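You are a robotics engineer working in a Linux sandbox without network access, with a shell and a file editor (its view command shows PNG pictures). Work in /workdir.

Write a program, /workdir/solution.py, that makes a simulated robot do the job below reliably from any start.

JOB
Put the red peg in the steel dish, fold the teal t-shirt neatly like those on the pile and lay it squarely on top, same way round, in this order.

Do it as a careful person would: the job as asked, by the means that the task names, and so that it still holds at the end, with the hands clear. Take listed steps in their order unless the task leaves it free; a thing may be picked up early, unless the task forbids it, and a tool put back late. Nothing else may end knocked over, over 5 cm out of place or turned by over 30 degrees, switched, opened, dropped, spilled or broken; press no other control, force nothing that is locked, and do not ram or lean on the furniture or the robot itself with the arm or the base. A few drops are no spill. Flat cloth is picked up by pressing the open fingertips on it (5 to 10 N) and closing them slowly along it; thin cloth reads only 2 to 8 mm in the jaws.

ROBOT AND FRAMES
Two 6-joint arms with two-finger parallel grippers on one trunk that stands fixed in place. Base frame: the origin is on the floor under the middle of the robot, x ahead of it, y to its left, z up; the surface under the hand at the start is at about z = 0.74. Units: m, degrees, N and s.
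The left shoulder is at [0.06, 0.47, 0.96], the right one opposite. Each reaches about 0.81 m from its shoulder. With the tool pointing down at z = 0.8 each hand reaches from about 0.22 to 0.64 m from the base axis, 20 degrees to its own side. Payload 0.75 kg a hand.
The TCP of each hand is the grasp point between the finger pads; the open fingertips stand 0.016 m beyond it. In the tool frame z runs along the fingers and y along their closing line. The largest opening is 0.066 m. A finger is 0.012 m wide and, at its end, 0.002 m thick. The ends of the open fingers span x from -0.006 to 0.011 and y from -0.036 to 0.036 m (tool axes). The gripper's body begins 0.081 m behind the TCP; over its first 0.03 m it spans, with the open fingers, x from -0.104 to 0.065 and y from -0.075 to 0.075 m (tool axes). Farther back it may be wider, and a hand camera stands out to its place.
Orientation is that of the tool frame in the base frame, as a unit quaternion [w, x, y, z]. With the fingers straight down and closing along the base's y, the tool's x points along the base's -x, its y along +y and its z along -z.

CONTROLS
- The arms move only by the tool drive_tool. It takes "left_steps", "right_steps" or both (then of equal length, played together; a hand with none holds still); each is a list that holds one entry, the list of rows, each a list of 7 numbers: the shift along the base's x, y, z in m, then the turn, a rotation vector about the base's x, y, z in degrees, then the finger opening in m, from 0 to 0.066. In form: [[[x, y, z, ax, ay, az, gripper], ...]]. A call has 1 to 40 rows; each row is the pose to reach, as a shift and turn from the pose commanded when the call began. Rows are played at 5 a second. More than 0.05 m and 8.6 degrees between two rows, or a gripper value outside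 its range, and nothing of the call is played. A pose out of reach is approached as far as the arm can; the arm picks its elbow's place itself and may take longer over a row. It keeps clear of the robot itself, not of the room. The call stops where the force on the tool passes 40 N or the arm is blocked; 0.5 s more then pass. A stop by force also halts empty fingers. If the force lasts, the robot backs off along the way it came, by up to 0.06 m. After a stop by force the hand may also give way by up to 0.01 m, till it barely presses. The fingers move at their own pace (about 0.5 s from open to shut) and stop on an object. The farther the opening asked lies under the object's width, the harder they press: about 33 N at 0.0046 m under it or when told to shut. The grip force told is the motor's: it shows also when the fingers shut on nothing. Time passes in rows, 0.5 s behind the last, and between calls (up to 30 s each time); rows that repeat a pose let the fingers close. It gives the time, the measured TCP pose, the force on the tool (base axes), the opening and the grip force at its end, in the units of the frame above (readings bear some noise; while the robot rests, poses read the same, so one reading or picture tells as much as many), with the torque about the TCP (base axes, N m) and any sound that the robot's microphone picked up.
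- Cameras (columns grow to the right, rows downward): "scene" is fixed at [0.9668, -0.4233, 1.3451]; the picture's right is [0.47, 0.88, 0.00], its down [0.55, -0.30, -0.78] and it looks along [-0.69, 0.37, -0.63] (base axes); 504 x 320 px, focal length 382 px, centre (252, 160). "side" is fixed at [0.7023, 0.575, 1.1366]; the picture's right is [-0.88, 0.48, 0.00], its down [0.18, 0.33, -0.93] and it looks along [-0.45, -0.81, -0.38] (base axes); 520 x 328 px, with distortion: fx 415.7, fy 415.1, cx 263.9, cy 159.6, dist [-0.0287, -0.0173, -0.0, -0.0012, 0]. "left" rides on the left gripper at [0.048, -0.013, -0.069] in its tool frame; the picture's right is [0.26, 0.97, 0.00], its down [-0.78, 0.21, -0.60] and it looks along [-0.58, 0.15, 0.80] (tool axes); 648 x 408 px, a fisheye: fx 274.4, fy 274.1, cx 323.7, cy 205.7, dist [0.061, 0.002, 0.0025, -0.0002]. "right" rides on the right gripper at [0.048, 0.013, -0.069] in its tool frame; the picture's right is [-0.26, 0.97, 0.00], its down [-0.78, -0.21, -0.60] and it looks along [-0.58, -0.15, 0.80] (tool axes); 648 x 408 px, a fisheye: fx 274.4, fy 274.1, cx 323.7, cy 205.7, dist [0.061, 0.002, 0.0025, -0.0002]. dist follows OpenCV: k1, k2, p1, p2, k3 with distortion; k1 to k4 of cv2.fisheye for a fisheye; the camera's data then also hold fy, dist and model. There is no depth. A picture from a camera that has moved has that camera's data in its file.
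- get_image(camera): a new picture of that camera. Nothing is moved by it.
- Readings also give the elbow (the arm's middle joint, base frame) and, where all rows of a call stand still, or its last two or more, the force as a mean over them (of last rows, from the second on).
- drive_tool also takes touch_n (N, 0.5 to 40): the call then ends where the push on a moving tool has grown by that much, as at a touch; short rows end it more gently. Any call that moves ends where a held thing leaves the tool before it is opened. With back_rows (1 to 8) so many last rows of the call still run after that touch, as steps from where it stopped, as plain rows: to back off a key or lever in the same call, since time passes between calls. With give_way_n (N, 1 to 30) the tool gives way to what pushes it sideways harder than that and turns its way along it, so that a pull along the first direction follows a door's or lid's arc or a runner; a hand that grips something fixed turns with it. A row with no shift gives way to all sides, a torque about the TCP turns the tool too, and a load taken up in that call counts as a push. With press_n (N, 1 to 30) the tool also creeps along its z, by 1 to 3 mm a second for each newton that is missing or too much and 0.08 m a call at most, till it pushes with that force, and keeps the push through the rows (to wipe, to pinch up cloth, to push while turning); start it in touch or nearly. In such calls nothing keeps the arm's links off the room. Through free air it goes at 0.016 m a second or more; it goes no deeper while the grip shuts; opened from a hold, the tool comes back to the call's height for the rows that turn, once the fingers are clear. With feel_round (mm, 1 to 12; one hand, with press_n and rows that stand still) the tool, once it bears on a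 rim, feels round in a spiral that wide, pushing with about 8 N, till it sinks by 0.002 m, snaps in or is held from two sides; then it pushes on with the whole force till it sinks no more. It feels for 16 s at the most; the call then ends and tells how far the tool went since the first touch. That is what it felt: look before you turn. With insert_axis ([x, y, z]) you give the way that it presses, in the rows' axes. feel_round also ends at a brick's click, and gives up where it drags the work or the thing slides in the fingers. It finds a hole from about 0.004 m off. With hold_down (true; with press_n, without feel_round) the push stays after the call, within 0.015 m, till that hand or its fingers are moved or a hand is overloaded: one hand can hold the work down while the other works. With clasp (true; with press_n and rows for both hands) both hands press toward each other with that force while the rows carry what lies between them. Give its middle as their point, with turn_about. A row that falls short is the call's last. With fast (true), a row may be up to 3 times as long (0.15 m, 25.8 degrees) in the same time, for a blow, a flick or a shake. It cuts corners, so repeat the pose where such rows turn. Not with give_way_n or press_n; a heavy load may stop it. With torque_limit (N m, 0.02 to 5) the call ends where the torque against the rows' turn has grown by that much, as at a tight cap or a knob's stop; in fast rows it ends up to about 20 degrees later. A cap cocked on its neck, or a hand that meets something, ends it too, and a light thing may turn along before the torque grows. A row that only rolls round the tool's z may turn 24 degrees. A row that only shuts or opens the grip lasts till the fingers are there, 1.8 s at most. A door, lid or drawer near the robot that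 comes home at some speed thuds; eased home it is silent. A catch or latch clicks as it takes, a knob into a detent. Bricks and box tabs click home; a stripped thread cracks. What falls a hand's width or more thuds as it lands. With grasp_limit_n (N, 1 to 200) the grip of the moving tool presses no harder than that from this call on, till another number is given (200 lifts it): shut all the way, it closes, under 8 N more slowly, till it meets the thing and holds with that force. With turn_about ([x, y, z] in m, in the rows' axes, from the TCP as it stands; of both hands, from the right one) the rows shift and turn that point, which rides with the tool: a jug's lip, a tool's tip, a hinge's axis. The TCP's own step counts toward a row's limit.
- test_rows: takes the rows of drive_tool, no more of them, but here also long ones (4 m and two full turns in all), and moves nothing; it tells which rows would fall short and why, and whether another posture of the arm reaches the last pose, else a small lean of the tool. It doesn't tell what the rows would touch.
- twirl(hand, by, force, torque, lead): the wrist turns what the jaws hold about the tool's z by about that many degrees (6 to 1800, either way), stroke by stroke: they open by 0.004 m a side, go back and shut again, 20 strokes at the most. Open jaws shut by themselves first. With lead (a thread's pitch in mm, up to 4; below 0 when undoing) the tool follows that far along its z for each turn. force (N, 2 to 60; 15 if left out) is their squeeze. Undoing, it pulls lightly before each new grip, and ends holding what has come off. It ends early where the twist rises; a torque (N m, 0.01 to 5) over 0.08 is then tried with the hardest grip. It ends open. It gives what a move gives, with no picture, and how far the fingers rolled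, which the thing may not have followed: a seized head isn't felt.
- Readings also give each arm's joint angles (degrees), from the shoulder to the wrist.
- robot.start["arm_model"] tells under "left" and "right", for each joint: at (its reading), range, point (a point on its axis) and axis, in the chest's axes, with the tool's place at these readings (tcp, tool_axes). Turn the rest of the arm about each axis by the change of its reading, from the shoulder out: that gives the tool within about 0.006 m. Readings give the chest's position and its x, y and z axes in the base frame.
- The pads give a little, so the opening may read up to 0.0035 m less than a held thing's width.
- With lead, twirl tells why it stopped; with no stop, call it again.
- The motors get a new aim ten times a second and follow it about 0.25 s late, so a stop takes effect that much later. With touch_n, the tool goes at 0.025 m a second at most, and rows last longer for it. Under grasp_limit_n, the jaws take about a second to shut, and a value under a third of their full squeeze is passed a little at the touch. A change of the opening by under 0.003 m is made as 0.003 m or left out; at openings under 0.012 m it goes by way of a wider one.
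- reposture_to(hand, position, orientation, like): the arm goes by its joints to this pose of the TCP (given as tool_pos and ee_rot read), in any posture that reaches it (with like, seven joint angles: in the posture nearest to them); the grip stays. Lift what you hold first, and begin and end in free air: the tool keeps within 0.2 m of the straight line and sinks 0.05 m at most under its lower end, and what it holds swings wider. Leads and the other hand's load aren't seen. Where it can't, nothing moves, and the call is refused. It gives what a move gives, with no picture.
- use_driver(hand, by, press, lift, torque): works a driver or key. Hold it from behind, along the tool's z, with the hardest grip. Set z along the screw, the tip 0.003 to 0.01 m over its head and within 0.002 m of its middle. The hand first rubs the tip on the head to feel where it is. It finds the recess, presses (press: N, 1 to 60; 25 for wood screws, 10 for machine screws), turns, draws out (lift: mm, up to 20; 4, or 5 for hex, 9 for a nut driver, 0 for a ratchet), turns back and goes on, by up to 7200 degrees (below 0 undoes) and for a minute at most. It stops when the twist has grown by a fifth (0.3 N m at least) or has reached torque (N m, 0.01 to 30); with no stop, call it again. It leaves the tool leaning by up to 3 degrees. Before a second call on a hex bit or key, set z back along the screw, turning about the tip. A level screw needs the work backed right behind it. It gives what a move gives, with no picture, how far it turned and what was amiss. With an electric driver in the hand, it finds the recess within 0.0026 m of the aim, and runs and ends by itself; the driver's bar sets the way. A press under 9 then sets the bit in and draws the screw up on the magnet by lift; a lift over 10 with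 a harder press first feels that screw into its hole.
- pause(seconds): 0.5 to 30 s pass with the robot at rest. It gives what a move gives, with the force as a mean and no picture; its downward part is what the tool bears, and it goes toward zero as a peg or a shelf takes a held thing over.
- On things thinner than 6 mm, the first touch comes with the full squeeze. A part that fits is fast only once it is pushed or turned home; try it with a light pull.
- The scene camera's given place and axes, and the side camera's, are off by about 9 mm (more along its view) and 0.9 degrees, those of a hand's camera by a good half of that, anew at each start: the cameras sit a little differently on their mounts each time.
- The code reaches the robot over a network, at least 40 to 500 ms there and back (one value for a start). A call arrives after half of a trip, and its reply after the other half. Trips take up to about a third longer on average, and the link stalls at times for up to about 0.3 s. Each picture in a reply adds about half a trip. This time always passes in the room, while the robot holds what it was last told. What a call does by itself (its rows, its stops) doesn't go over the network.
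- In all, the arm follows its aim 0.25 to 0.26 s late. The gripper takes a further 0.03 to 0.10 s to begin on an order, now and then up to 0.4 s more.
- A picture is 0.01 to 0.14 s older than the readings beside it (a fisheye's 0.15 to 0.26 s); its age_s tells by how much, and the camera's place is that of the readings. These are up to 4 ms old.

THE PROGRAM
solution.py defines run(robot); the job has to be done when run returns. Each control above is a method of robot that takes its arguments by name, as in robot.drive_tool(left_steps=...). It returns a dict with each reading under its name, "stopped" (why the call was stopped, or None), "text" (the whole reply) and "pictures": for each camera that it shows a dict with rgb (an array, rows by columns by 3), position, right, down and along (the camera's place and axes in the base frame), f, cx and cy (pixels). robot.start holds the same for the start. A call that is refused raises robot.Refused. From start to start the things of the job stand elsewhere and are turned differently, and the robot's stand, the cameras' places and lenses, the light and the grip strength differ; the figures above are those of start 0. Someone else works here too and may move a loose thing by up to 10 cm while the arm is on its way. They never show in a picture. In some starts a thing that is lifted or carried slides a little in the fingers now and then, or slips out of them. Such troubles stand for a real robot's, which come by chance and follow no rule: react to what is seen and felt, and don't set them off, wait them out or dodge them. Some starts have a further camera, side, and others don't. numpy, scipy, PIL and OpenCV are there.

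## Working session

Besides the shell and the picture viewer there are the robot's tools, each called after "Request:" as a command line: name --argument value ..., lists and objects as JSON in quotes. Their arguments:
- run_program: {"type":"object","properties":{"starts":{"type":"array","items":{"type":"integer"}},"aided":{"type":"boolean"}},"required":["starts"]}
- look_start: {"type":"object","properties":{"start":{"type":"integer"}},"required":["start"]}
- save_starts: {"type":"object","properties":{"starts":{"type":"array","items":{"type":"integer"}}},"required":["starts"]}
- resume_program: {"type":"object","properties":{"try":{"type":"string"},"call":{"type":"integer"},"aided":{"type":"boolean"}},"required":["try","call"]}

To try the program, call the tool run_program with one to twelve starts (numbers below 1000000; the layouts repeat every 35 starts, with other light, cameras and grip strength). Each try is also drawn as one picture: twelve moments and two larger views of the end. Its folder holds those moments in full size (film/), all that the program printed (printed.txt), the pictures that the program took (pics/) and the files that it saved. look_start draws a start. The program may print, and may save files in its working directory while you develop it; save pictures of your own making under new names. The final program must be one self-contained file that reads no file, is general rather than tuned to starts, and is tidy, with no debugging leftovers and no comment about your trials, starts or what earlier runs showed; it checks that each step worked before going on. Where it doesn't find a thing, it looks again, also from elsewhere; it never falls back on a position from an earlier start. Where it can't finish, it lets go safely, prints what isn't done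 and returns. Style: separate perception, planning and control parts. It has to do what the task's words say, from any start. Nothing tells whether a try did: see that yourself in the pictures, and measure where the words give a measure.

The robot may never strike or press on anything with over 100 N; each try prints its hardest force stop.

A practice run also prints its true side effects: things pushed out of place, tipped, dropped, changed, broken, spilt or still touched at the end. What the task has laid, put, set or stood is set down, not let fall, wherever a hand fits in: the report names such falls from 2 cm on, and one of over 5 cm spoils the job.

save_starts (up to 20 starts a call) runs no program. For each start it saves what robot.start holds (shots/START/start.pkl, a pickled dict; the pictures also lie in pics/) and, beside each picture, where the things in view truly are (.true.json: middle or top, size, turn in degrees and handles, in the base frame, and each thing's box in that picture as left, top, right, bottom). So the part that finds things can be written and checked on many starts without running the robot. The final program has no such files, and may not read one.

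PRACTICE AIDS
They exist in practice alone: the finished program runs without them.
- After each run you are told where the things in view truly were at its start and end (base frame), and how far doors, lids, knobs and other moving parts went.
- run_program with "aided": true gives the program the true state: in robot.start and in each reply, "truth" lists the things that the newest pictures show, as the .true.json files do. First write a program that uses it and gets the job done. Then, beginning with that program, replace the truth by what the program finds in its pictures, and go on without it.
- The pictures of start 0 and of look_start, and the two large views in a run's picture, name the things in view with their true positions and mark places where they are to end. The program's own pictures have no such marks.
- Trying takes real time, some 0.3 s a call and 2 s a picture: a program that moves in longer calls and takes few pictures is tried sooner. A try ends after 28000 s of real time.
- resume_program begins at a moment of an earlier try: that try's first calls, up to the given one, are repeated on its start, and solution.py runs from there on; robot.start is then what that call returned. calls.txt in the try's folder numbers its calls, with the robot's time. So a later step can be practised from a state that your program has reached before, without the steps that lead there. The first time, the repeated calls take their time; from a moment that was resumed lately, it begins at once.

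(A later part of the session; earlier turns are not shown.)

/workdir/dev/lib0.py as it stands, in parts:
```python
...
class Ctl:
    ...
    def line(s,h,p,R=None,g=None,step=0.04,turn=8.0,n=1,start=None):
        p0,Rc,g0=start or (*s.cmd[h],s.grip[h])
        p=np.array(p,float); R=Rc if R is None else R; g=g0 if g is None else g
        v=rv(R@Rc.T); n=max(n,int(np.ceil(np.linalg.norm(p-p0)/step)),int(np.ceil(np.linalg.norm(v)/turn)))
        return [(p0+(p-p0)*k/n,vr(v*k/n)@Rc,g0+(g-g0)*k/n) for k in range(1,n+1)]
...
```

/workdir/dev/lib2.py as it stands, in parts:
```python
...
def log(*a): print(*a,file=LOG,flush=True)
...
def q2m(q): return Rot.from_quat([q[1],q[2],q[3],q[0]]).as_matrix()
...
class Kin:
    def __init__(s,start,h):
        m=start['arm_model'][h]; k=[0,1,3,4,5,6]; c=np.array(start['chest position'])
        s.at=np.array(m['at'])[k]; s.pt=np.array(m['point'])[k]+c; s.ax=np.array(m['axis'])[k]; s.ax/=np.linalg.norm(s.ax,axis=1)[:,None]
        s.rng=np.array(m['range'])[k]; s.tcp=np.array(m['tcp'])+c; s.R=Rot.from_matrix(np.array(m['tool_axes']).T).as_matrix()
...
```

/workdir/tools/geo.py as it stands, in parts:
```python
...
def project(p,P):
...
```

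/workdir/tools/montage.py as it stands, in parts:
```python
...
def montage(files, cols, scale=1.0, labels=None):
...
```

```bash
cd /workdir; cat tools/show.py tools/geo.py tools/dry.py; cat runs/007_start3/log.txt | cut -c1-260; ls runs/007_start3 runs/007_start3/*/
```

```text
import sys,pickle,glob; sys.path.insert(0,'tools')
from geo import *; from montage import montage
# usage: show.py run starts(comma) cols scale filter...
run,starts,cols,scale=sys.argv[1],sys.argv[2].split(','),int(sys.argv[3]),float(sys.argv[4]); flt=sys.argv[5:]
ims=[];labs=[]
for s in starts:
    for tag,cam,p in pickle.load(open(f'runs/{run}_start{s}/pics.pkl','rb')):
        lab=f'{s} {tag} {cam}'
        if not flt or any(f in lab for f in flt): ims.append(p['rgb'][:,:,::-1].copy()); labs.append(lab)
cv2.imwrite('viz/m1.png',montage(ims,cols,scale,labs))
import numpy as np, cv2, json
def load_pic(png):
    d=json.load(open(png[:-4]+'.json'))
    for k in ('position','right','down','along'): d[k]=np.array(d[k],float)
    d['rgb']=cv2.imread(png)[:,:,::-1].copy()
    return d
def project(p,P):
    P=np.asarray(P,float)
    q=P-p['position']
    x,y,z=q@p['right'],q@p['down'],q@p['along']
    fx=p['f']; fy=p.get('fy',fx)
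    if p.get('model')=='fisheye':
        r=np.hypot(x,y); th=np.arctan2(r,z); k=p['dist']
        td=th*(1+k[0]*th**2+k[1]*th**4+k[2]*th**6+k[3]*th**8)
        s=td/np.maximum(r,1e-9); u=x*s; v=y*s
    else:
        z=np.where(z>1e-3,z,1e-3)
        u=x/z; v=y/z
        if 'dist' in p:
            k1,k2,p1,p2,k3=p['dist']; r2=np.minimum(u*u+v*v,1.5)
            s=1+k1*r2+k2*r2**2+k3*r2**3
            u,v=u*s+2*p1*u*v+p2*(r2+2*u*u), v*s+p1*(r2+2*v*v)+2*p2*u*v
    return np.stack([u*fx+p['cx'],v*fy+p['cy']],-1)
def topview(p,z=0.742,x0=0.1,x1=0.85,y0=-0.65,y1=0.55,res=0.001):
    xs=np.arange(x1,x0,-res); ys=np.arange(y1,y0,-res)
    X,Y=np.meshgrid(xs,ys,indexing='ij')
    uv=project(p,np.stack([X,Y,np.full_like(X,z)],-1)).astype(np.float32)
    return cv2.remap(p['rgb'],uv[...,0],uv[...,1],cv2.INTER_CUBIC)
def rays(p,uv):
    uv=np.asarray(uv,float); fx=p['f']; fy=p.get('fy',fx)
    a=(uv[...,0]-p['cx'])/fx; b=(uv[...,1]-p['cy'])/fy
    if p.get('model')=='fisheye':
        td=np.hypot(a,b); th=td.copy(); k=p['dist']
        for _ in range(8): th=td/(1+k[0]*th**2+k[1]*th**4+k[2]*th**6+k[3]*th**8)
        s=np.sin(th)/np.maximum(td,1e-9); d=np.stack([a*s,b*s,np.cos(th)],-1)
    else:
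        u,v=a,b
        if 'dist' in p:
            k1,k2,p1,p2,k3=p['dist']
            for _ in range(8):
                r2=u*u+v*v; s=1+k1*r2+k2*r2**2+k3*r2**3
                u,v=(a-2*p1*u*v-p2*(r2+2*u*u))/s,(b-p1*(r2+2*v*v)-2*p2*u*v)/s
        d=np.stack([u,v,np.ones_like(u)],-1); d/=np.linalg.norm(d,axis=-1,keepdims=True)
    return d@np.array([p['right'],p['down'],p['along']])
def onplane(o,d,z): return o+d*((z-o[2])/d[...,2:3])
def teal(rgb):
    f=cv2.GaussianBlur(rgb.astype(np.float32),(0,0),0.8); r,g,b=f[...,0],f[...,1],f[...,2]
    return ((np.minimum(g,b)-r)/(g+12))
def teal_edges(p,step=2):
    t=teal(p['rgb']); m=(t>0.2).astype(np.uint8)
    v=p['rgb'].max(-1); dark=cv2.dilate(((v<75)&(m==0)).astype(np.uint8),np.ones((3,3)))
    dark=cv2.dilate(cv2.morphologyEx(dark,cv2.MORPH_OPEN,np.ones((7,7))),np.ones((9,9)))
    cs,_=cv2.findContours(m,cv2.RETR_EXTERNAL,cv2.CHAIN_APPROX_NONE)
    pts=np.vstack([c[:,0] for c in cs if cv2.contourArea(c)>300] or [np.zeros((0,2),int)])
    h,w=m.shape
    ok=(pts[:,0]>2)&(pts[:,1]>2)&(pts[:,0]<w-3)&(pts[:,1]<h-3); pts=pts[ok]
    pts=pts[dark[pts[:,1],pts[:,0]]==0]
    return pts[::step].astype(float)
def shirt_frame(sh):
    oc=np.array(sh['own_corners'])[:,:2]; hem=(oc[0]+oc[1])/2; u=np.array(sh['neck'][:2])-hem; u/=np.linalg.norm(u)
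    return hem,u,np.array([-u[1],u[0]])
import sys,os,pickle,numpy as np,importlib.util,json,glob
from scipy.spatial.transform import Rotation as Rot
sys.path.insert(0,'/workdir/tools')
from kin import Kin,joints
class Fake:
    class Refused(Exception): pass
    def __init__(s,k):
        s.start=pickle.load(open(f'/workdir/shots/{k}/start.pkl','rb')); T={}
        for f in glob.glob(f'/workdir/shots/{k}/pics/*.true.json'):
            for t in json.load(open(f))['things']: T[t['name']]=t
        s.start['truth']=list(T.values()); s.r={k:v for k,v in s.start.items()}; s.r['text']=''; s.fake=True; s.gap=9
        s.K={h:Kin(s.start,h) for h in('left','right')}
    def drive_tool(s,left_steps=None,right_steps=None,**kw):
        r=dict(s.r); tr={}
        for h,st in(('left',left_steps),('right',right_steps)):
            q=r[h+'_ee_rot']; R=Rot.from_quat([*q[1:],q[0]]); p=np.array(r[h+'_tool_pos']); tr[h]=[(p,R)]*40
            if st:
                a=np.array(st[0]); n=len(a); assert n<=40
                assert np.linalg.norm(np.diff(np.vstack([np.zeros(3),a[:,:3]]),axis=0),axis=1).max()<=0.05
                tr[h]=[(p+x[:3],Rot.from_rotvec(x[3:6],degrees=True)*R) for x in a]
                p,R=tr[h][-1]; r[h+'_tool_pos']=p.tolist(); q=R.as_quat(); r[h+'_ee_rot']=[q[3],*q[:3]]; r[h+'_width']=max(0.003,a[-1,6])
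        B=np.array([[x,y,z] for x,yy in((-0.104,0.04),(-0.06,0.04),(-0.03,0.075),(0.02,0.075),(0.065,0.075)) for y in(-yy,0,yy) for z in(-0.081,-0.115,-0.15)]+[[0,y,z] for y in(-.036,.036) for z in(0.016,-0.03)])
        g=min(np.linalg.norm((tr['left'][i][0]+tr['left'][i][1].apply(B))[:,None]-(tr['right'][i][0]+tr['right'][i][1].apply(B)),axis=-1).min() for i in range(n))
        if g<0.04: print('HANDS CLOSE',round(g,3),'t',round(r['clock'],1))
        r['clock']+=n*0.2+0.6; s.r=r; return r
    def get_image(s,camera): return s.r
    def pause(s,seconds): return s.r
for k in map(int,sys.argv[1].split(',')):
    os.chdir('/tmp'); sp=importlib.util.spec_from_file_location('S','/workdir/solution.py'); S=importlib.util.module_from_spec(sp); sp.loader.exec_module(S)
    f=Fake(k); S.run(f); L=open('/tmp/log.txt').read().split('\n'); t=''
    bad=[]
    for l in L:
        if l.startswith('t='): t=l.split()[0]
        if l.startswith(('  UNR','  PLA','  TAB')): bad.append(t+l)
    print('start',k,'clock %.0f'%f.r['clock'],'problems',len(bad)); [print(b) for b in bad[::max(1,len(bad)//6)]]
t=2.6 left tip [0.601 0.214 0.79 ] err [-4.  1. -5.] dR [-1.   1.3 -0. ] F [-18.0, 8.8, 4.0] w 0.0  rt 2
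t=2.6 right tip [0.355 0.034 0.786] err [-1. -3. -8.] dR [-0.5 -0.2 -0.2] F [-10.0, -17.4, 2.2] w 0.0  rt 2
t=10.2 left tip [0.411 0.224 0.805] err [-2. -0.  3.] dR [0.9 0.7 0.6] F [-1.0, 1.2, -10.0] w 0.0  rt 54
t=10.2 right tip [ 0.55  -0.06   0.789] err [ -6.  -6. -16.] dR [-2.3  3.3  1.2] F [-0.3, 0.1, -7.9] w 0.0  rt 54
t=13.4 left tip [0.302 0.168 1.015] err [ 2. -2.  3.] dR [-0.1  0.5 -0.7] F [1.1, -0.7, -8.6] w 0.0659  rt 4
t=13.4 right tip [ 0.299 -0.148  1.019] err [-1.  3.  7.] dR [-3.1  0.5 -0.6] F [1.2, 0.8, -6.7] w 0.0659  rt 4
pic rot left {'centre': [0.487, 0.125, 0.742], 'top_z': 0.748, 'own_corners': [[0.647, -0.111, 0.742], [0.317, -0.098, 0.742], [0.239, 0.246, 0.743], [0.739, 0.228, 0.742]], 'lies_open': 1.0, 'neck': [0.493, 0.326, 0.742]}
t=17.3 left tip [0.254 0.197 0.786] err [-2.  7.  0.] dR [0.  1.5 0.1] F [1.9, -1.5, 6.6] w 0.0389  rt 3
t=17.3 right tip [ 0.33  -0.077  0.793] err [4. 2. 8.] dR [ 1.3  1.  -0. ] F [-9.1, -9.6, 4.9] w 0.0396  rt 3
t=18.7 left tip [0.257 0.193 0.746] err [1. 3. 6.] dR [-0.3  0.2 -0. ] F [-7.8, 10.3, 18.2] w 0.0389  rt 7
t=18.7 right tip [ 0.331 -0.078  0.745] err [5. 2. 5.] dR [ 0.9  0.4 -0.1] F [-3.0, -2.8, 5.7] w 0.0396  rt 7
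t=21.0 left tip [0.277 0.185 0.746] err [ 2. -5.  6.] dR [-1.3  0.3 -1. ] F [-10.5, 5.1, 12.1] w 0.0022  rt 32
t=21.0 right tip [ 0.345 -0.081  0.743] err [-1. -1.  3.] dR [-0.   1.   0.6] F [-10.7, -8.3, 6.5] w 0.0041  rt 32
pic near pinch left {'centre': [0.483, 0.119, 0.743], 'top_z': 0.757, 'own_corners': [[0.639, -0.118, 0.742], [0.335, -0.099, 0.745], [0.246, 0.219, 0.746], [0.736, 0.226, 0.742]], 'lies_open': 1.0, 'neck': [0.486, 0.321, 0.742]}
pic near pinch right {'centre': [0.483, 0.119, 0.743], 'top_z': 0.757, 'own_corners': [[0.639, -0.118, 0.742], [0.335, -0.098, 0.745], [0.246, 0.219, 0.746], [0.736, 0.226, 0.742]], 'lies_open': 1.0, 'neck': [0.486, 0.321, 0.742]}
t=25.2 left tip [0.506 0.191 0.756] err [ 1.  1. -4.] dR [-0.2  0.5 -0.5] F [-21.2, 7.9, 5.6] w 0.0019  rt 46
t=25.2 right tip [ 0.433 -0.082  0.76 ] err [-1. -2. -1.] dR [0.1 1.3 0.4] F [-17.6, -10.4, 3.9] w 0.0037  rt 46
pic near over left {'centre': [0.511, 0.119, 0.745], 'top_z': 0.774, 'own_corners': [[0.64, -0.118, 0.742], [0.424, -0.101, 0.765], [0.523, 0.222, 0.759], [0.736, 0.226, 0.742]], 'lies_open': 0.79, 'neck': [0.486, 0.321, 0.742]}
pic near over right {'centre': [0.511, 0.119, 0.745], 'top_z': 0.774, 'own_corners': [[0.64, -0.118, 0.742], [0.424, -0.101, 0.765], [0.523, 0.223, 0.759], [0.736, 0.226, 0.742]], 'lies_open': 0.79, 'neck': [0.486, 0.321, 0.742]}
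t=27.1 left tip [0.508 0.19  0.753] err [ 3.  0. -7.] dR [-0.5  0.1 -0.2] F [11.7, -3.7, -0.4] w 0.0252  rt 13
t=27.1 right tip [ 0.436 -0.081  0.76 ] err [ 2. -1. -1.] dR [0.3 0.8 0.1] F [3.0, 1.0, 2.2] w 0.0248  rt 13
t=28.5 left tip [0.518 0.191 0.842] err [-1.  1. -3.] dR [0.8 1.3 0.3] F [-1.5, 0.0, -8.2] w 0.0252  rt 12
t=28.5 right tip [ 0.452 -0.08   0.843] err [ 2.  1. -2.] dR [-0.9  0.3 -0.3] F [-4.1, -0.6, -7.7] w 0.0248  rt 12
t=31.8 left tip [0.304 0.167 1.023] err [ 4. -4. 11.] dR [ 2.4 -0.6 -0.8] F [1.0, 0.0, -8.7] w 0.0659  rt 5
t=31.8 right tip [ 0.303 -0.146  1.02 ] err [3. 5. 8.] dR [-2.5 -1.3  0.7] F [0.2, -1.0, -9.1] w 0.0659  rt 5
pic near left {'centre': [0.511, 0.119, 0.744], 'top_z': 0.765, 'own_corners': [[0.64, -0.118, 0.742], [0.471, -0.09, 0.764], [0.529, 0.226, 0.755], [0.736, 0.226, 0.742]], 'lies_open': 0.79, 'neck': [0.486, 0.321, 0.742]}
pic near right {'centre': [0.511, 0.119, 0.744], 'top_z': 0.765, 'own_corners': [[0.64, -0.118, 0.742], [0.471, -0.09, 0.764], [0.529, 0.226, 0.755], [0.736, 0.226, 0.742]], 'lies_open': 0.79, 'neck': [0.486, 0.321, 0.742]}
pic near scene {'centre': [0.511, 0.119, 0.744], 'top_z': 0.765, 'own_corners': [[0.64, -0.118, 0.742], [0.471, -0.09, 0.764], [0.529, 0.226, 0.755], [0.736, 0.226, 0.742]], 'lies_open': 0.79, 'neck': [0.486, 0.321, 0.742]}
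runs/007_start3:
calls.txt
film
film.png
log.txt
pics
pics.pkl
printed.txt
solution.py

runs/007_start3/film/:
00_0s.png
01_10s.png
02_10s.png
03_17s.png
04_17s.png
05_25s.png
06_25s.png
07_32s.png
08_32s.png
09_32s.png
10_32s.png
11_33s.png

runs/007_start3/pics/:
000_left.json
000_left.png
000_right.json
000_right.png
000_scene.json
000_scene.png
000_side.json
000_side.png
005_left.json
005_left.png
010_left.json
010_left.png
011_right.json
011_right.png
014_left.json
014_left.png
015_right.json
015_right.png
020_left.json
020_left.png
021_right.json
021_right.png
022_scene.json
022_scene.png
```

```bash
cd /workdir; python3 tools/show.py 007 3,0,11 3 1.0 "near left" "near right" "near scene"; python3 -c "
import cv2; im=cv2.imread('viz/m1.png'); print(im.shape)"
```

```text
(1224, 1944, 3)
```

View /workdir/viz/m1.png

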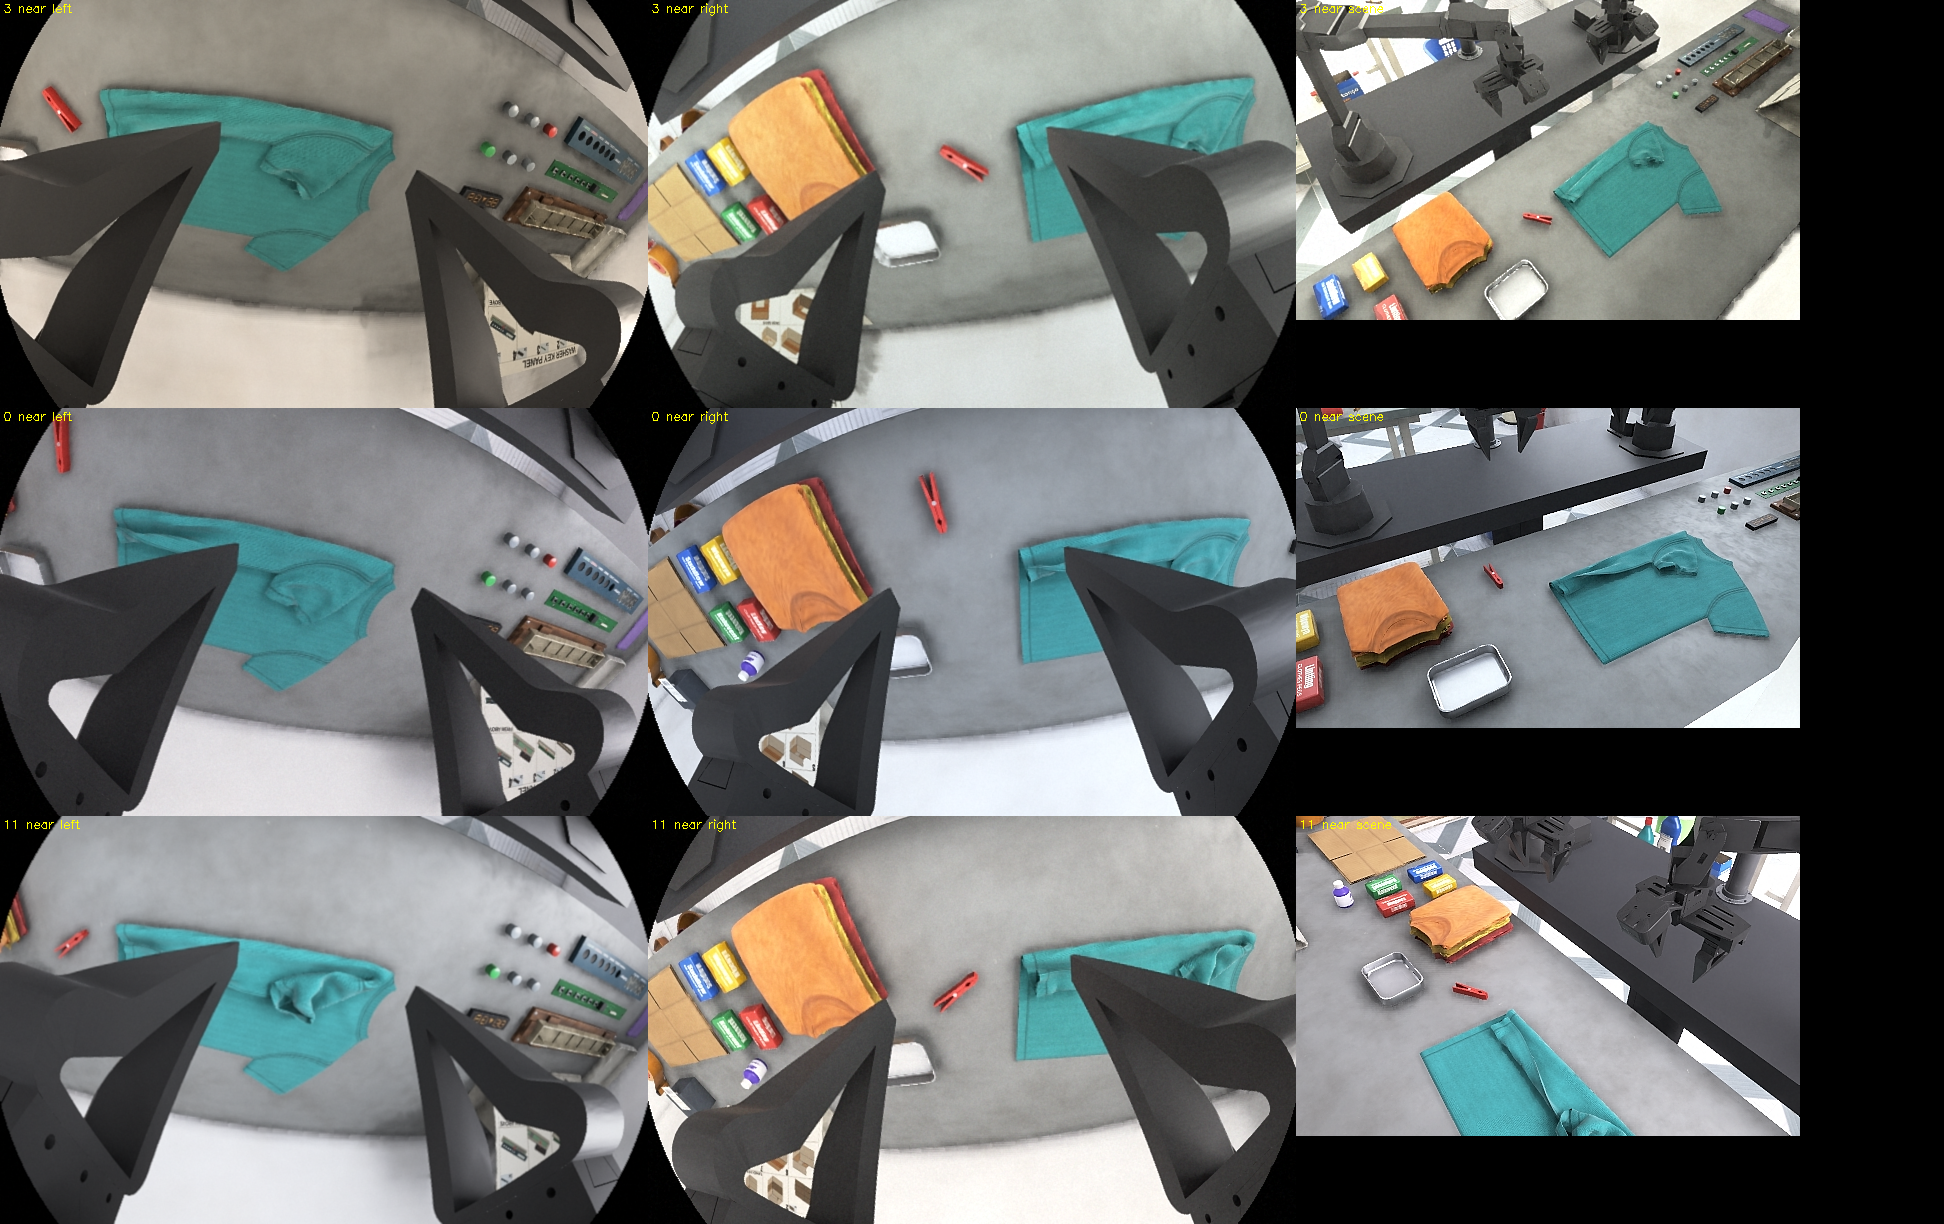

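View /workdir/start0/pics/000_scene.png

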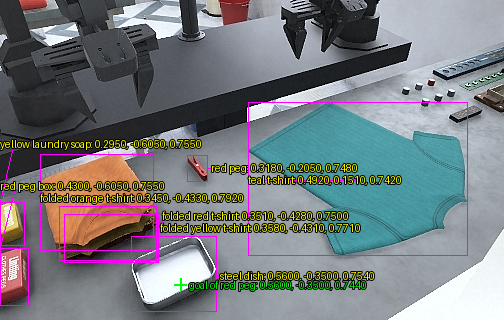

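```bash
cd /workdir; python3 - <<'E'
import sys,pickle; sys.path.insert(0,'tools')
from geo import *; from montage import montage
ims=[];labs=[]
for s in (3,0,11,9):
    for tag,cam,p in pickle.load(open(f'runs/007_start{s}/pics.pkl','rb')):
        if 'pinch' in tag or 'over' in tag:
            ims.append(p['rgb'][20:300,130:520,::-1].copy()); labs.append(f'{s} {tag} {cam}')
cv2.imwrite('viz/m1.png',montage(ims,4,1.2,labs))
E
cat runs/007_start6/log.txt | cut -c1-220 | head -12
```

```text
t=2.6 left tip [0.577 0.264 0.793] err [-3. -1.  0.] dR [-1.3  1.3 -0. ] F [-21.1, 8.3, 3.0] w 0.0  rt 2
t=2.6 right tip [0.335 0.083 0.785] err [ 1. -5. -9.] dR [-0.5 -0.2 -0.2] F [-8.8, -17.9, 3.5] w 0.0  rt 2
t=9.4 left tip [0.412 0.226 0.802] err [-1.  2. -1.] dR [0.9 1.2 0.8] F [-2.0, 0.8, -9.2] w 0.0  rt 49
t=9.4 right tip [ 0.548 -0.059  0.786] err [ -8.  -5. -19.] dR [-1.9  2.9  1.2] F [2.4, 3.8, -8.7] w 0.0  rt 49
t=12.7 left tip [0.301 0.168 1.016] err [ 1. -2.  4.] dR [-0.5  0.3 -0.6] F [0.6, -0.1, -9.3] w 0.0661  rt 7
t=12.7 right tip [ 0.299 -0.146  1.018] err [-0.  5.  6.] dR [-3.2  0.7 -0.3] F [0.5, -0.2, -8.3] w 0.0661  rt 7
pic rot left {'centre': [0.464, 0.136, 0.743], 'top_z': 0.77, 'own_corners': [[0.555, -0.13, 0.742], [0.24, -0.031, 0.742], [0.283, 0.333, 0.743], [0.734, 0.176, 0.742]], 'lies_open': 0.99, 'neck': [0.509, 0.319, 0.742]}
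t=16.6 left tip [0.252 0.198 0.784] err [-4.  8. -1.] dR [0.1 1.4 0. ] F [2.0, -2.6, 5.3] w 0.0389  rt 4
t=16.6 right tip [ 0.328 -0.078  0.795] err [ 3.  2. 10.] dR [ 1.3  1.4 -0.3] F [-10.1, -8.7, 4.6] w 0.04  rt 4
t=18.1 left tip [0.253 0.197 0.742] err [-3.  7.  2.] dR [0.2 0.9 0.3] F [-8.5, 12.8, 16.3] w 0.0383  rt 4
t=18.1 right tip [ 0.333 -0.078  0.745] err [7. 2. 6.] dR [ 1.1  0.1 -0.2] F [0.4, -0.1, 6.6] w 0.04  rt 4
t=20.9 left tip [0.255 0.195 0.741] err [-1.  5.  1.] dR [ 0.6  0.4 -0.1] F [-7.2, 4.0, 5.2] w 0.0  rt 10
```

View /workdir/viz/m1.png

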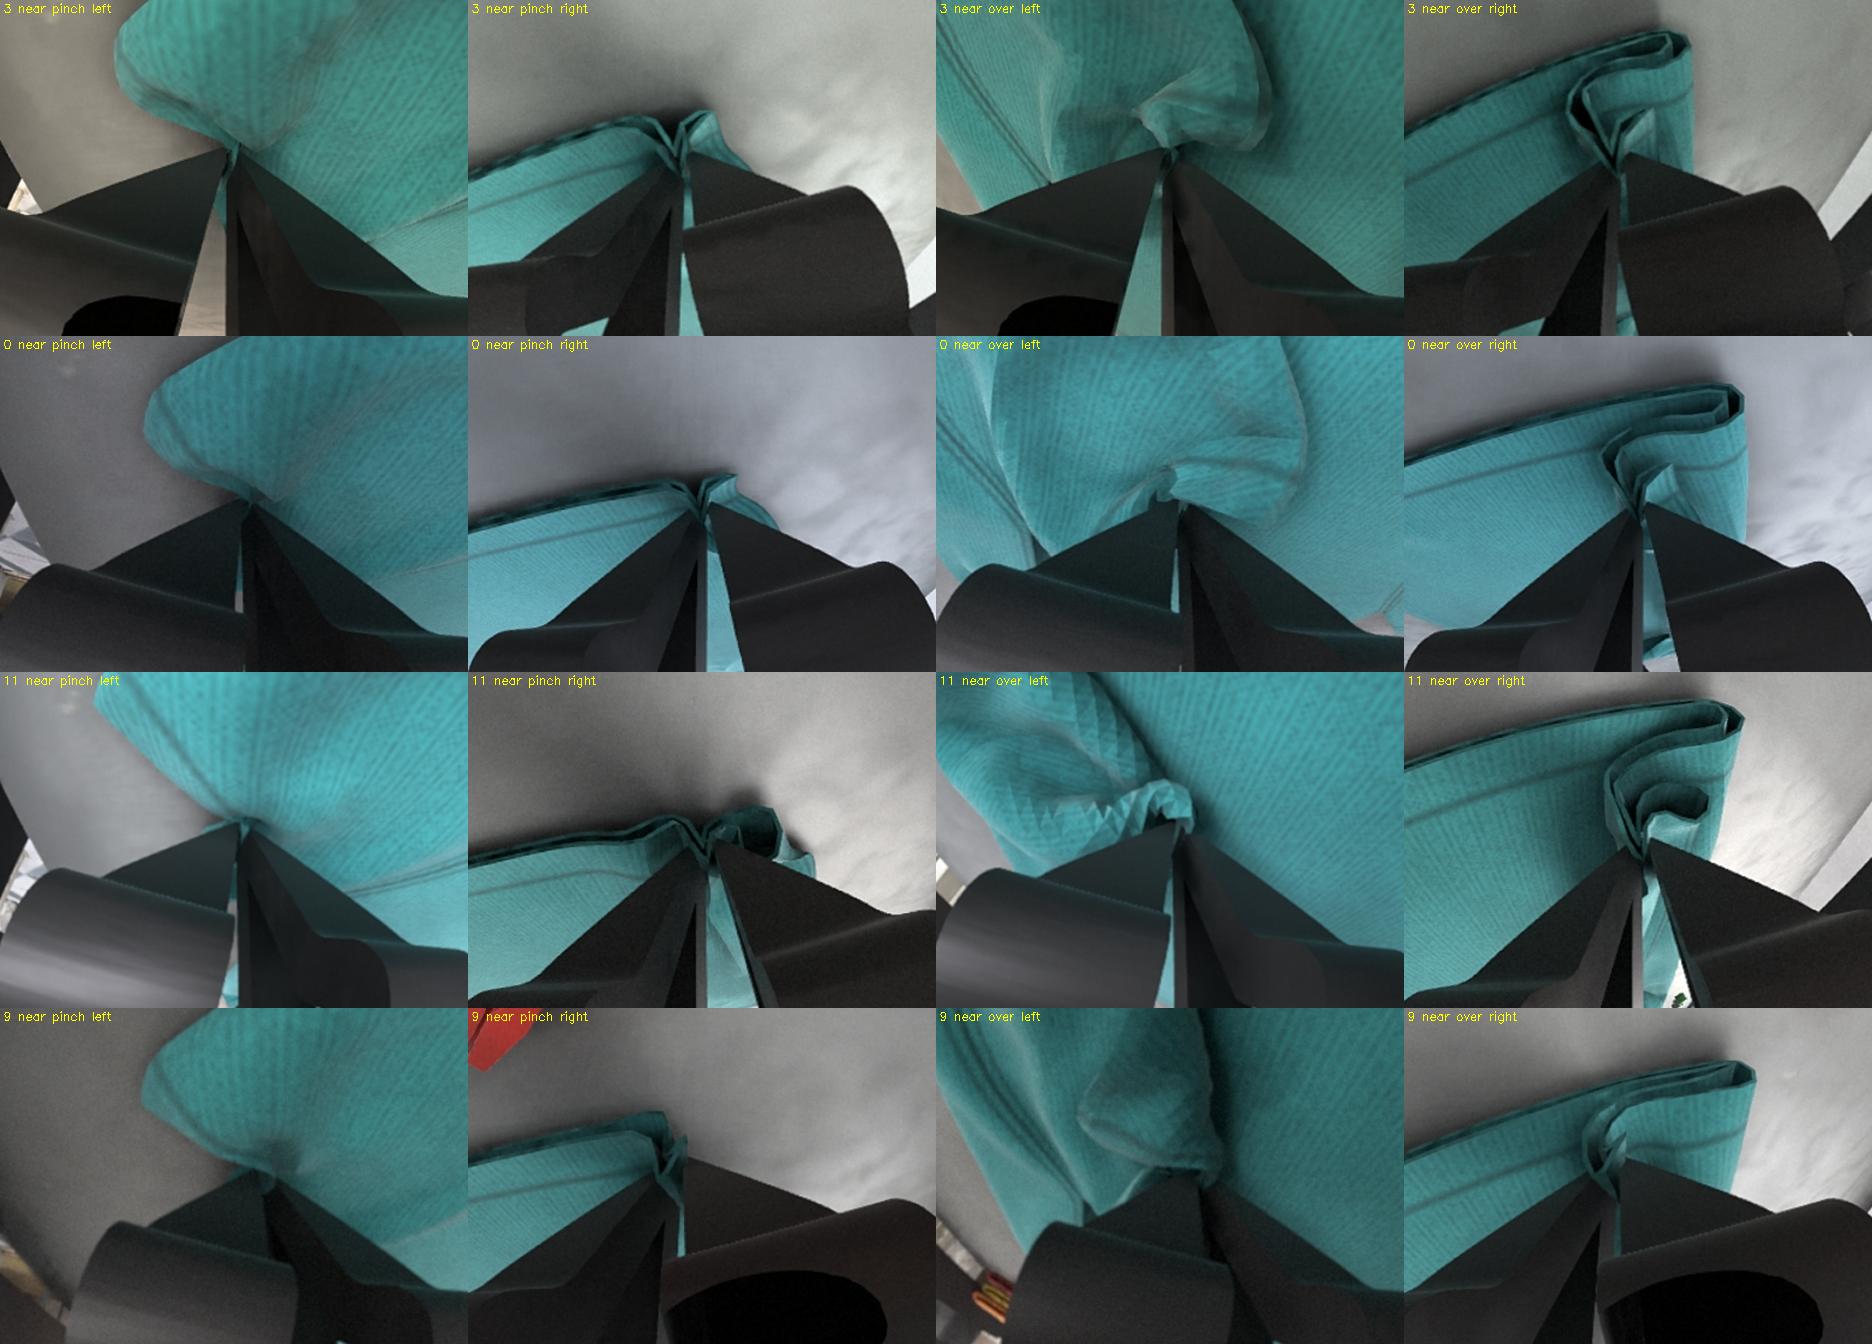

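```bash
cd /workdir; cat tools/fitcam.py; python3 - <<'E'
import sys,pickle; sys.path.insert(0,'tools')
from geo import *
out=[]
for h in('left','right'):
    A=np.array([cv2.imread(f'shots/{k}/pics/000_{h}.png') for k in range(35)])
    im=np.clip(A.max(-1).mean(0)*1.6,0,255).astype(np.uint8); im=cv2.cvtColor(im,cv2.COLOR_GRAY2BGR)
    for x in range(0,648,50): cv2.line(im,(x,0),(x,8),(0,0,255)); cv2.putText(im,str(x),(x,20),0,0.35,(0,0,255))
    for y in range(0,408,50): cv2.line(im,(0,y),(8,y),(0,0,255)); cv2.putText(im,str(y),(10,y+4),0,0.35,(0,0,255))
    out.append(im)
cv2.imwrite('viz/m1.png',np.hstack(out))
s=pickle.load(open('shots/0/start.pkl','rb')); print({k:(v if k!='rgb' else v.shape) for k,v in s['pictures']['left'].items()}); print(s['arm_model']['left']['range'])
E
```

```text
import sys,pickle; sys.path.insert(0,'tools')
from geo import *
from scipy.optimize import least_squares
from scipy.spatial.transform import Rotation as Rot
H=np.array([(0,0),(0,0.167),(0.261,0.167),(0.247,0.207),(0.338,0.259),(0.347,0.253),(0.40,0.167),(0.438,0.072),(0.452,0.054),(0.442,0.04),(0.437,0.02),(0.436,0)])
POLY=np.vstack([H,H[-2:0:-1]*[1,-1]])
def sdist(P,poly):
    a=poly; b=np.roll(poly,-1,0); e=b-a
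    d=P[:,None]-a; t=np.clip((d*e).sum(-1)/(e*e).sum(-1),0,1); r=d-t[...,None]*e
    n=np.linalg.norm(r,axis=-1); k=n.argmin(1); i=np.arange(len(P))
    return n[i,k]*np.sign(e[k,0]*r[i,k,1]-e[k,1]*r[i,k,0])
def q2m(q): return Rot.from_quat([q[1],q[2],q[3],q[0]]).as_matrix()
if __name__=='__main__':
  np.set_printoptions(precision=1,suppress=True,linewidth=200)
  for s in (1,2,4,9):
    log,st=pickle.load(open(f'runs/004_start{s}/log.pkl','rb'))
    sh=[t for t in st['truth'] if t['name']=='teal t-shirt'][0]; hem,u,v=shirt_frame(sh)
    print('start',s)
    for i,d in enumerate([d for d in log if 'pic' in d][:17]):
        p=d['pic']; h=d['hand']; e=teal_edges(p,4); D=rays(p,e); o=p['position']
        tcp=np.array(d[h+'_tool_pos']); R=q2m(d[h+'_ee_rot'])
        D=D[D[:,2]<-0.2]
        def res(x):
            Q=Rot.from_rotvec(x[:3],degrees=True).as_matrix(); oo=tcp+Q@(o-tcp)+x[3:]/1000
            P=onplane(oo,D@Q.T,0.742); rng=np.linalg.norm(P-oo,axis=1); P=P[:,:2]-hem
            return np.r_[sdist(np.c_[P@u,P@v],POLY)/rng*274*np.sqrt(-D[:,2]),x[:3]/5,x[3:]/10]
        r=least_squares(res,np.zeros(6),loss='soft_l1',f_scale=2); r=least_squares(res,r.x,loss='cauchy',f_scale=1)
        print(h,tcp.round(2).tolist(),'rot base',r.x[:3],'tool',R.T@r.x[:3],'tcp mm',r.x[3:],'tool',R.T@r.x[3:],'n',len(D),'med %.2f'%np.median(abs(r.fun)))
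{'position': array([0.299 , 0.0563, 1.0623]), 'right': array([-0.2556,  0.9668,  0.0117]), 'down': array([0.7795, 0.199 , 0.5939]), 'along': array([ 0.5718,  0.1608, -0.8044]), 'f': 274.4, 'cx': 323.7, 'cy': 205.7, 'fy': 274.1, 'dist': array([ 0.061 ,  0.002 ,  0.0025, -0.0002]), 'model': 'fisheye', 'age_s': 0.192, 'rgb': (408, 648, 3)}
[[-175.0, 175.0], [-104.0, 70.0], [0.0, 0.0], [2.0, 178.0], [-175.0, 175.0], [-105.0, 126.0], [-175.0, 175.0]]
```

View /workdir/viz/m1.png

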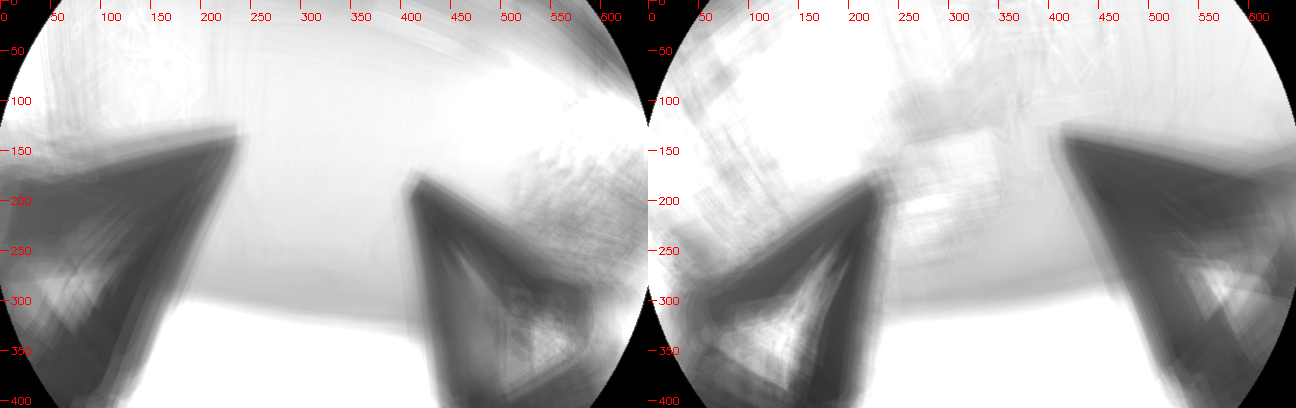

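```bash
cd /workdir; cat > tools/fingerfit.py <<'E'
import sys,pickle; sys.path.insert(0,'tools')
from geo import *; from fitcam import q2m; from montage import montage
from scipy.optimize import minimize
def toolcam(p,tcp,R):
    q=dict(p); q['position']=R.T@(p['position']-tcp)
    for k in('right','down','along'): q[k]=R.T@p[k]
    return q
def hull(v):
    xa,xb,xc,xd,xe,xf,yo=v; z=-0.045
    return np.array([[xa,0,.016],[xb,0,.016],[xa,.003,.016],[xb,.003,.016],[xc,0,z],[xd,0,z],[xe,yo,z],[xf,yo,z]])
def sil(c,v,g,d,S=4):
    m=np.zeros((408,648),np.uint8)
    for sg in(-1,1):
        V=(hull(v)+[0,g/2,0])*[1,sg,1]-d
        w=np.linspace(0,1,9)[:,None,None,None]; Pt=(V[:,None]*w+V[None]*(1-w)).reshape(-1,3)
        cv2.fillConvexPoly(m,cv2.convexHull((project(c,Pt)*16).astype(np.int32)),255,cv2.LINE_AA,4)
    return m/255.
if __name__=='__main__':
    D=[]
    for k in range(35):
        s=pickle.load(open(f'shots/{k}/start.pkl','rb'))
        for h in('left','right'):
            c=toolcam(s['pictures'][h],np.array(s[h+'_tool_pos']),q2m(s[h+'_ee_rot']))
            D.append((k,h,c))
    print(np.array([np.r_[c['position'],c['f'],c['cx'],c['cy']] for k,h,c in D[:12]]).round(3))
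    v=np.array([-.006,.008,-.018,.018,-.015,.015,.03])
    ims=[]
    for k,h,c in D[:6]:
        im=c['rgb'][:,:,::-1].copy(); cs,_=cv2.findContours((sil(c,v,.066,np.zeros(3))>.5).astype(np.uint8),0,1); cv2.drawContours(im,cs,-1,(0,0,255)); ims.append(im)
    cv2.imwrite('viz/m1.png',montage(ims,3,1.0,['']*6))
E
python3 tools/fingerfit.py
```

```text
[[ 4.800e-02 -1.200e-02 -6.900e-02  2.744e+02  3.237e+02  2.057e+02]
 [ 4.700e-02  1.300e-02 -6.900e-02  2.744e+02  3.237e+02  2.057e+02]
 [ 4.900e-02 -1.300e-02 -6.900e-02  2.744e+02  3.237e+02  2.057e+02]
 [ 4.800e-02  1.300e-02 -6.900e-02  2.744e+02  3.237e+02  2.057e+02]
 [ 4.700e-02 -1.200e-02 -6.900e-02  2.744e+02  3.237e+02  2.057e+02]
 [ 4.700e-02  1.100e-02 -6.900e-02  2.744e+02  3.237e+02  2.057e+02]
 [ 4.700e-02 -1.200e-02 -6.900e-02  2.744e+02  3.237e+02  2.057e+02]
 [ 4.800e-02  1.200e-02 -6.900e-02  2.744e+02  3.237e+02  2.057e+02]
 [ 4.800e-02 -1.200e-02 -6.900e-02  2.744e+02  3.237e+02  2.057e+02]
 [ 4.700e-02  1.200e-02 -7.000e-02  2.744e+02  3.237e+02  2.057e+02]
 [ 4.700e-02 -1.200e-02 -6.900e-02  2.744e+02  3.237e+02  2.057e+02]
 [ 4.700e-02  1.200e-02 -6.900e-02  2.744e+02  3.237e+02  2.057e+02]]
```

View /workdir/viz/m1.png

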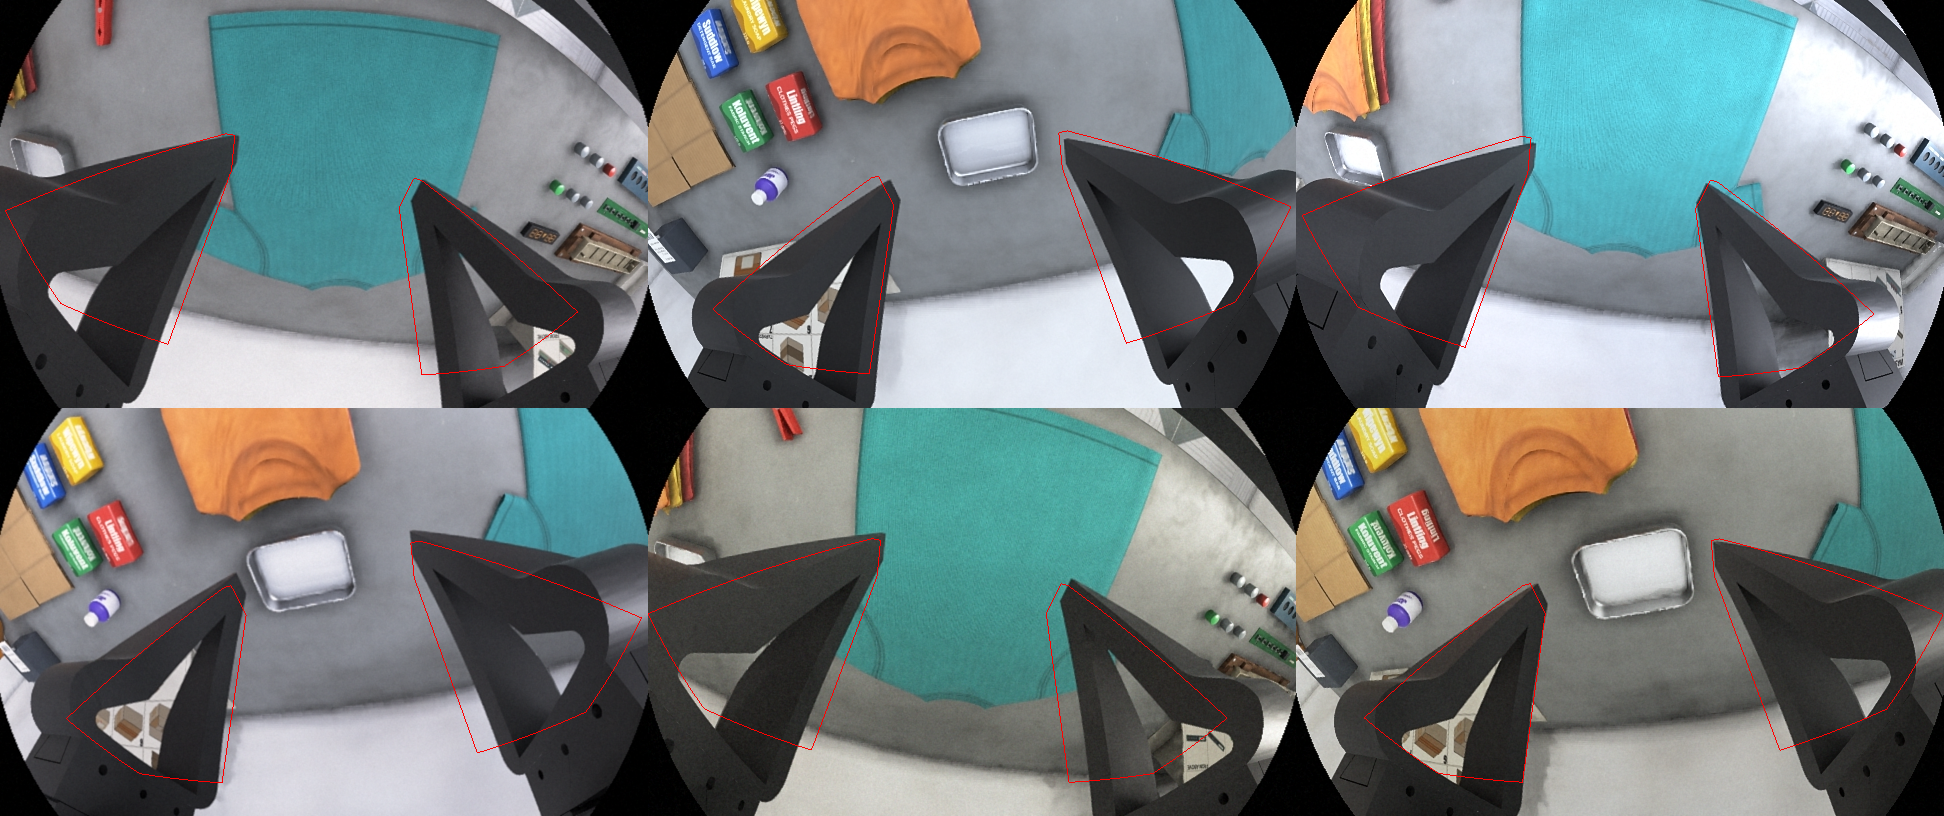

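```bash
cd /workdir; cat > tools/fingerfit2.py <<'E'
import sys,pickle; sys.path.insert(0,'tools')
from fingerfit import *
from scipy.ndimage import map_coordinates
def chain(v):
    xa,xb,xc,xf,yo=v
    return np.array([[xc,0,-.025],[xa,0,.016],[xb,0,.016],[xb,.002,.016],[xf,yo,-.025]])
def samples(c,v):
    P=[];N=[]
    for sg in(-1,1):
        C=(chain(v)+[0,.033,0])*[1,sg,1]; mid=project(c,(C[0]+C[4]+C[1])/3)
        for i,n in((0,14),(1,6),(3,14)):
            w=np.linspace(.08,.92,n)[:,None]; Q=C[i]*(1-w)+C[i+1]*w; uv=project(c,Q); t=np.gradient(uv,axis=0); nn=np.c_[t[:,1],-t[:,0]]; nn/=np.linalg.norm(nn,axis=1)[:,None]
            nn*=np.sign(((uv-mid)*nn).sum(1))[:,None]; P.append(Q); N.append(nn)
    return np.vstack(P),np.vstack(N)
def score(c,L,P,N,d,w=2):
    uv=project(c,P-np.asarray(d)[...,None,:]); a=uv+w*N; b=uv-w*N
    f=lambda q: map_coordinates(L,[q[...,1],q[...,0]],order=1,mode='nearest')
    return np.clip(f(a)-f(b),-.6,.6).mean(-1)
def fitd(c,L,v):
    P,N=samples(c,v); g=np.arange(-4,5); G=np.stack(np.meshgrid(g,g,g),-1).reshape(-1,3); d=np.zeros(3)
    for st,w in((.0025,5),(.001,2.5),(.0004,1.5)):
        D=d+G*st; sc=score(c,L,P,N,D,w)-((D/.005)**2).sum(1)*.004; d=D[sc.argmax()]
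    return d,sc.max()
D=[]
for k in range(35):
    s=pickle.load(open(f'shots/{k}/start.pkl','rb'))
    for h in('left','right'):
        c=toolcam(s['pictures'][h],np.array(s[h+'_tool_pos']),q2m(s[h+'_ee_rot']))
        D.append((c,np.log(cv2.GaussianBlur(c['rgb'].max(-1).astype(np.float32),(0,0),1)+10)))
v=np.array([-.006,.006,-.012,.013,.02])
for it in range(3):
    F=[fitd(c,L,v) for c,L in D]; ds=np.array([f[0] for f in F]); print(v.round(4),'mean d L',ds[0::2].mean(0).round(4),'R',ds[1::2].mean(0).round(4),'sd',ds.std(0).round(4),'score',np.percentile([f[1] for f in F],[0,10,50]).round(2))
    r=minimize(lambda x:-np.mean([score(c,L,*samples(c,x[:5]/1000),d+[x[5]/1000,0,x[6]/1000]) for (c,L),d in list(zip(D,ds))[::3]]),np.r_[v*1000,0,0],method='Powell',options=dict(maxfev=250,xtol=.05)); v=r.x[:5]/1000; print(r.x.round(1),r.fun)
F=[fitd(c,L,v) for c,L in D]; ims=[]
for i in list(np.argsort([f[1] for f in F])[:3])+[0,1,2]:
    c=D[i][0]; im=c['rgb'][:,:,::-1].copy()
    for u in project(c,samples(c,v)[0]-F[i][0]): cv2.circle(im,tuple(u.round().astype(int)),1,(0,0,255),-1)
    ims.append(im[90:330,100:550]); print(F[i])
cv2.imwrite('viz/m1.png',montage(ims,3,1.0,['']*6))
E
time python3 tools/fingerfit2.py
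```

```text
[-0.006  0.006 -0.012  0.013  0.02 ] mean d L [-0.0043 -0.0001  0.0016] R [-0.0045 -0.      0.002 ] sd [0.0038 0.0033 0.0047] score [0.29 0.37 0.43]
[ -5.    4.9 -12.   13.3  19.3  -0.1  -1. ] -0.5313619
[-0.005   0.0049 -0.012   0.0133  0.0193] mean d L [-0.0043 -0.0003  0.0003] R [-0.0045  0.0001  0.0009] sd [0.0038 0.0033 0.0049] score [0.34 0.41 0.48]
[ -4.8   4.9 -12.1  13.3  18.9  -0.   -0.2] -0.54048663
[-0.0048  0.0049 -0.0121  0.0133  0.0189] mean d L [-0.0043 -0.0003  0.0001] R [-0.0045  0.0001  0.0006] sd [0.0038 0.0033 0.0048] score [0.34 0.42 0.48]
[ -4.7   5.  -12.   13.4  18.9  -0.   -0. ] -0.53903073
(array([-0.0075,  0.0035,  0.0071]), np.float64(0.34484683866920474))
(array([-0.0049,  0.0057,  0.0052]), np.float64(0.359923155311203))
(array([-0.0035, -0.001 , -0.0021]), np.float64(0.36411117306175234))
(array([-0.004 , -0.0019,  0.0015]), np.float64(0.5133526926826477))
(array([ 0.0014, -0.0025, -0.0032]), np.float64(0.5701234137039185))
(array([ 0.001 , -0.001 , -0.0047]), np.float64(0.5339010893493652))
real	0m13.506s
user	0m12.691s
sys	0m0.966s
```

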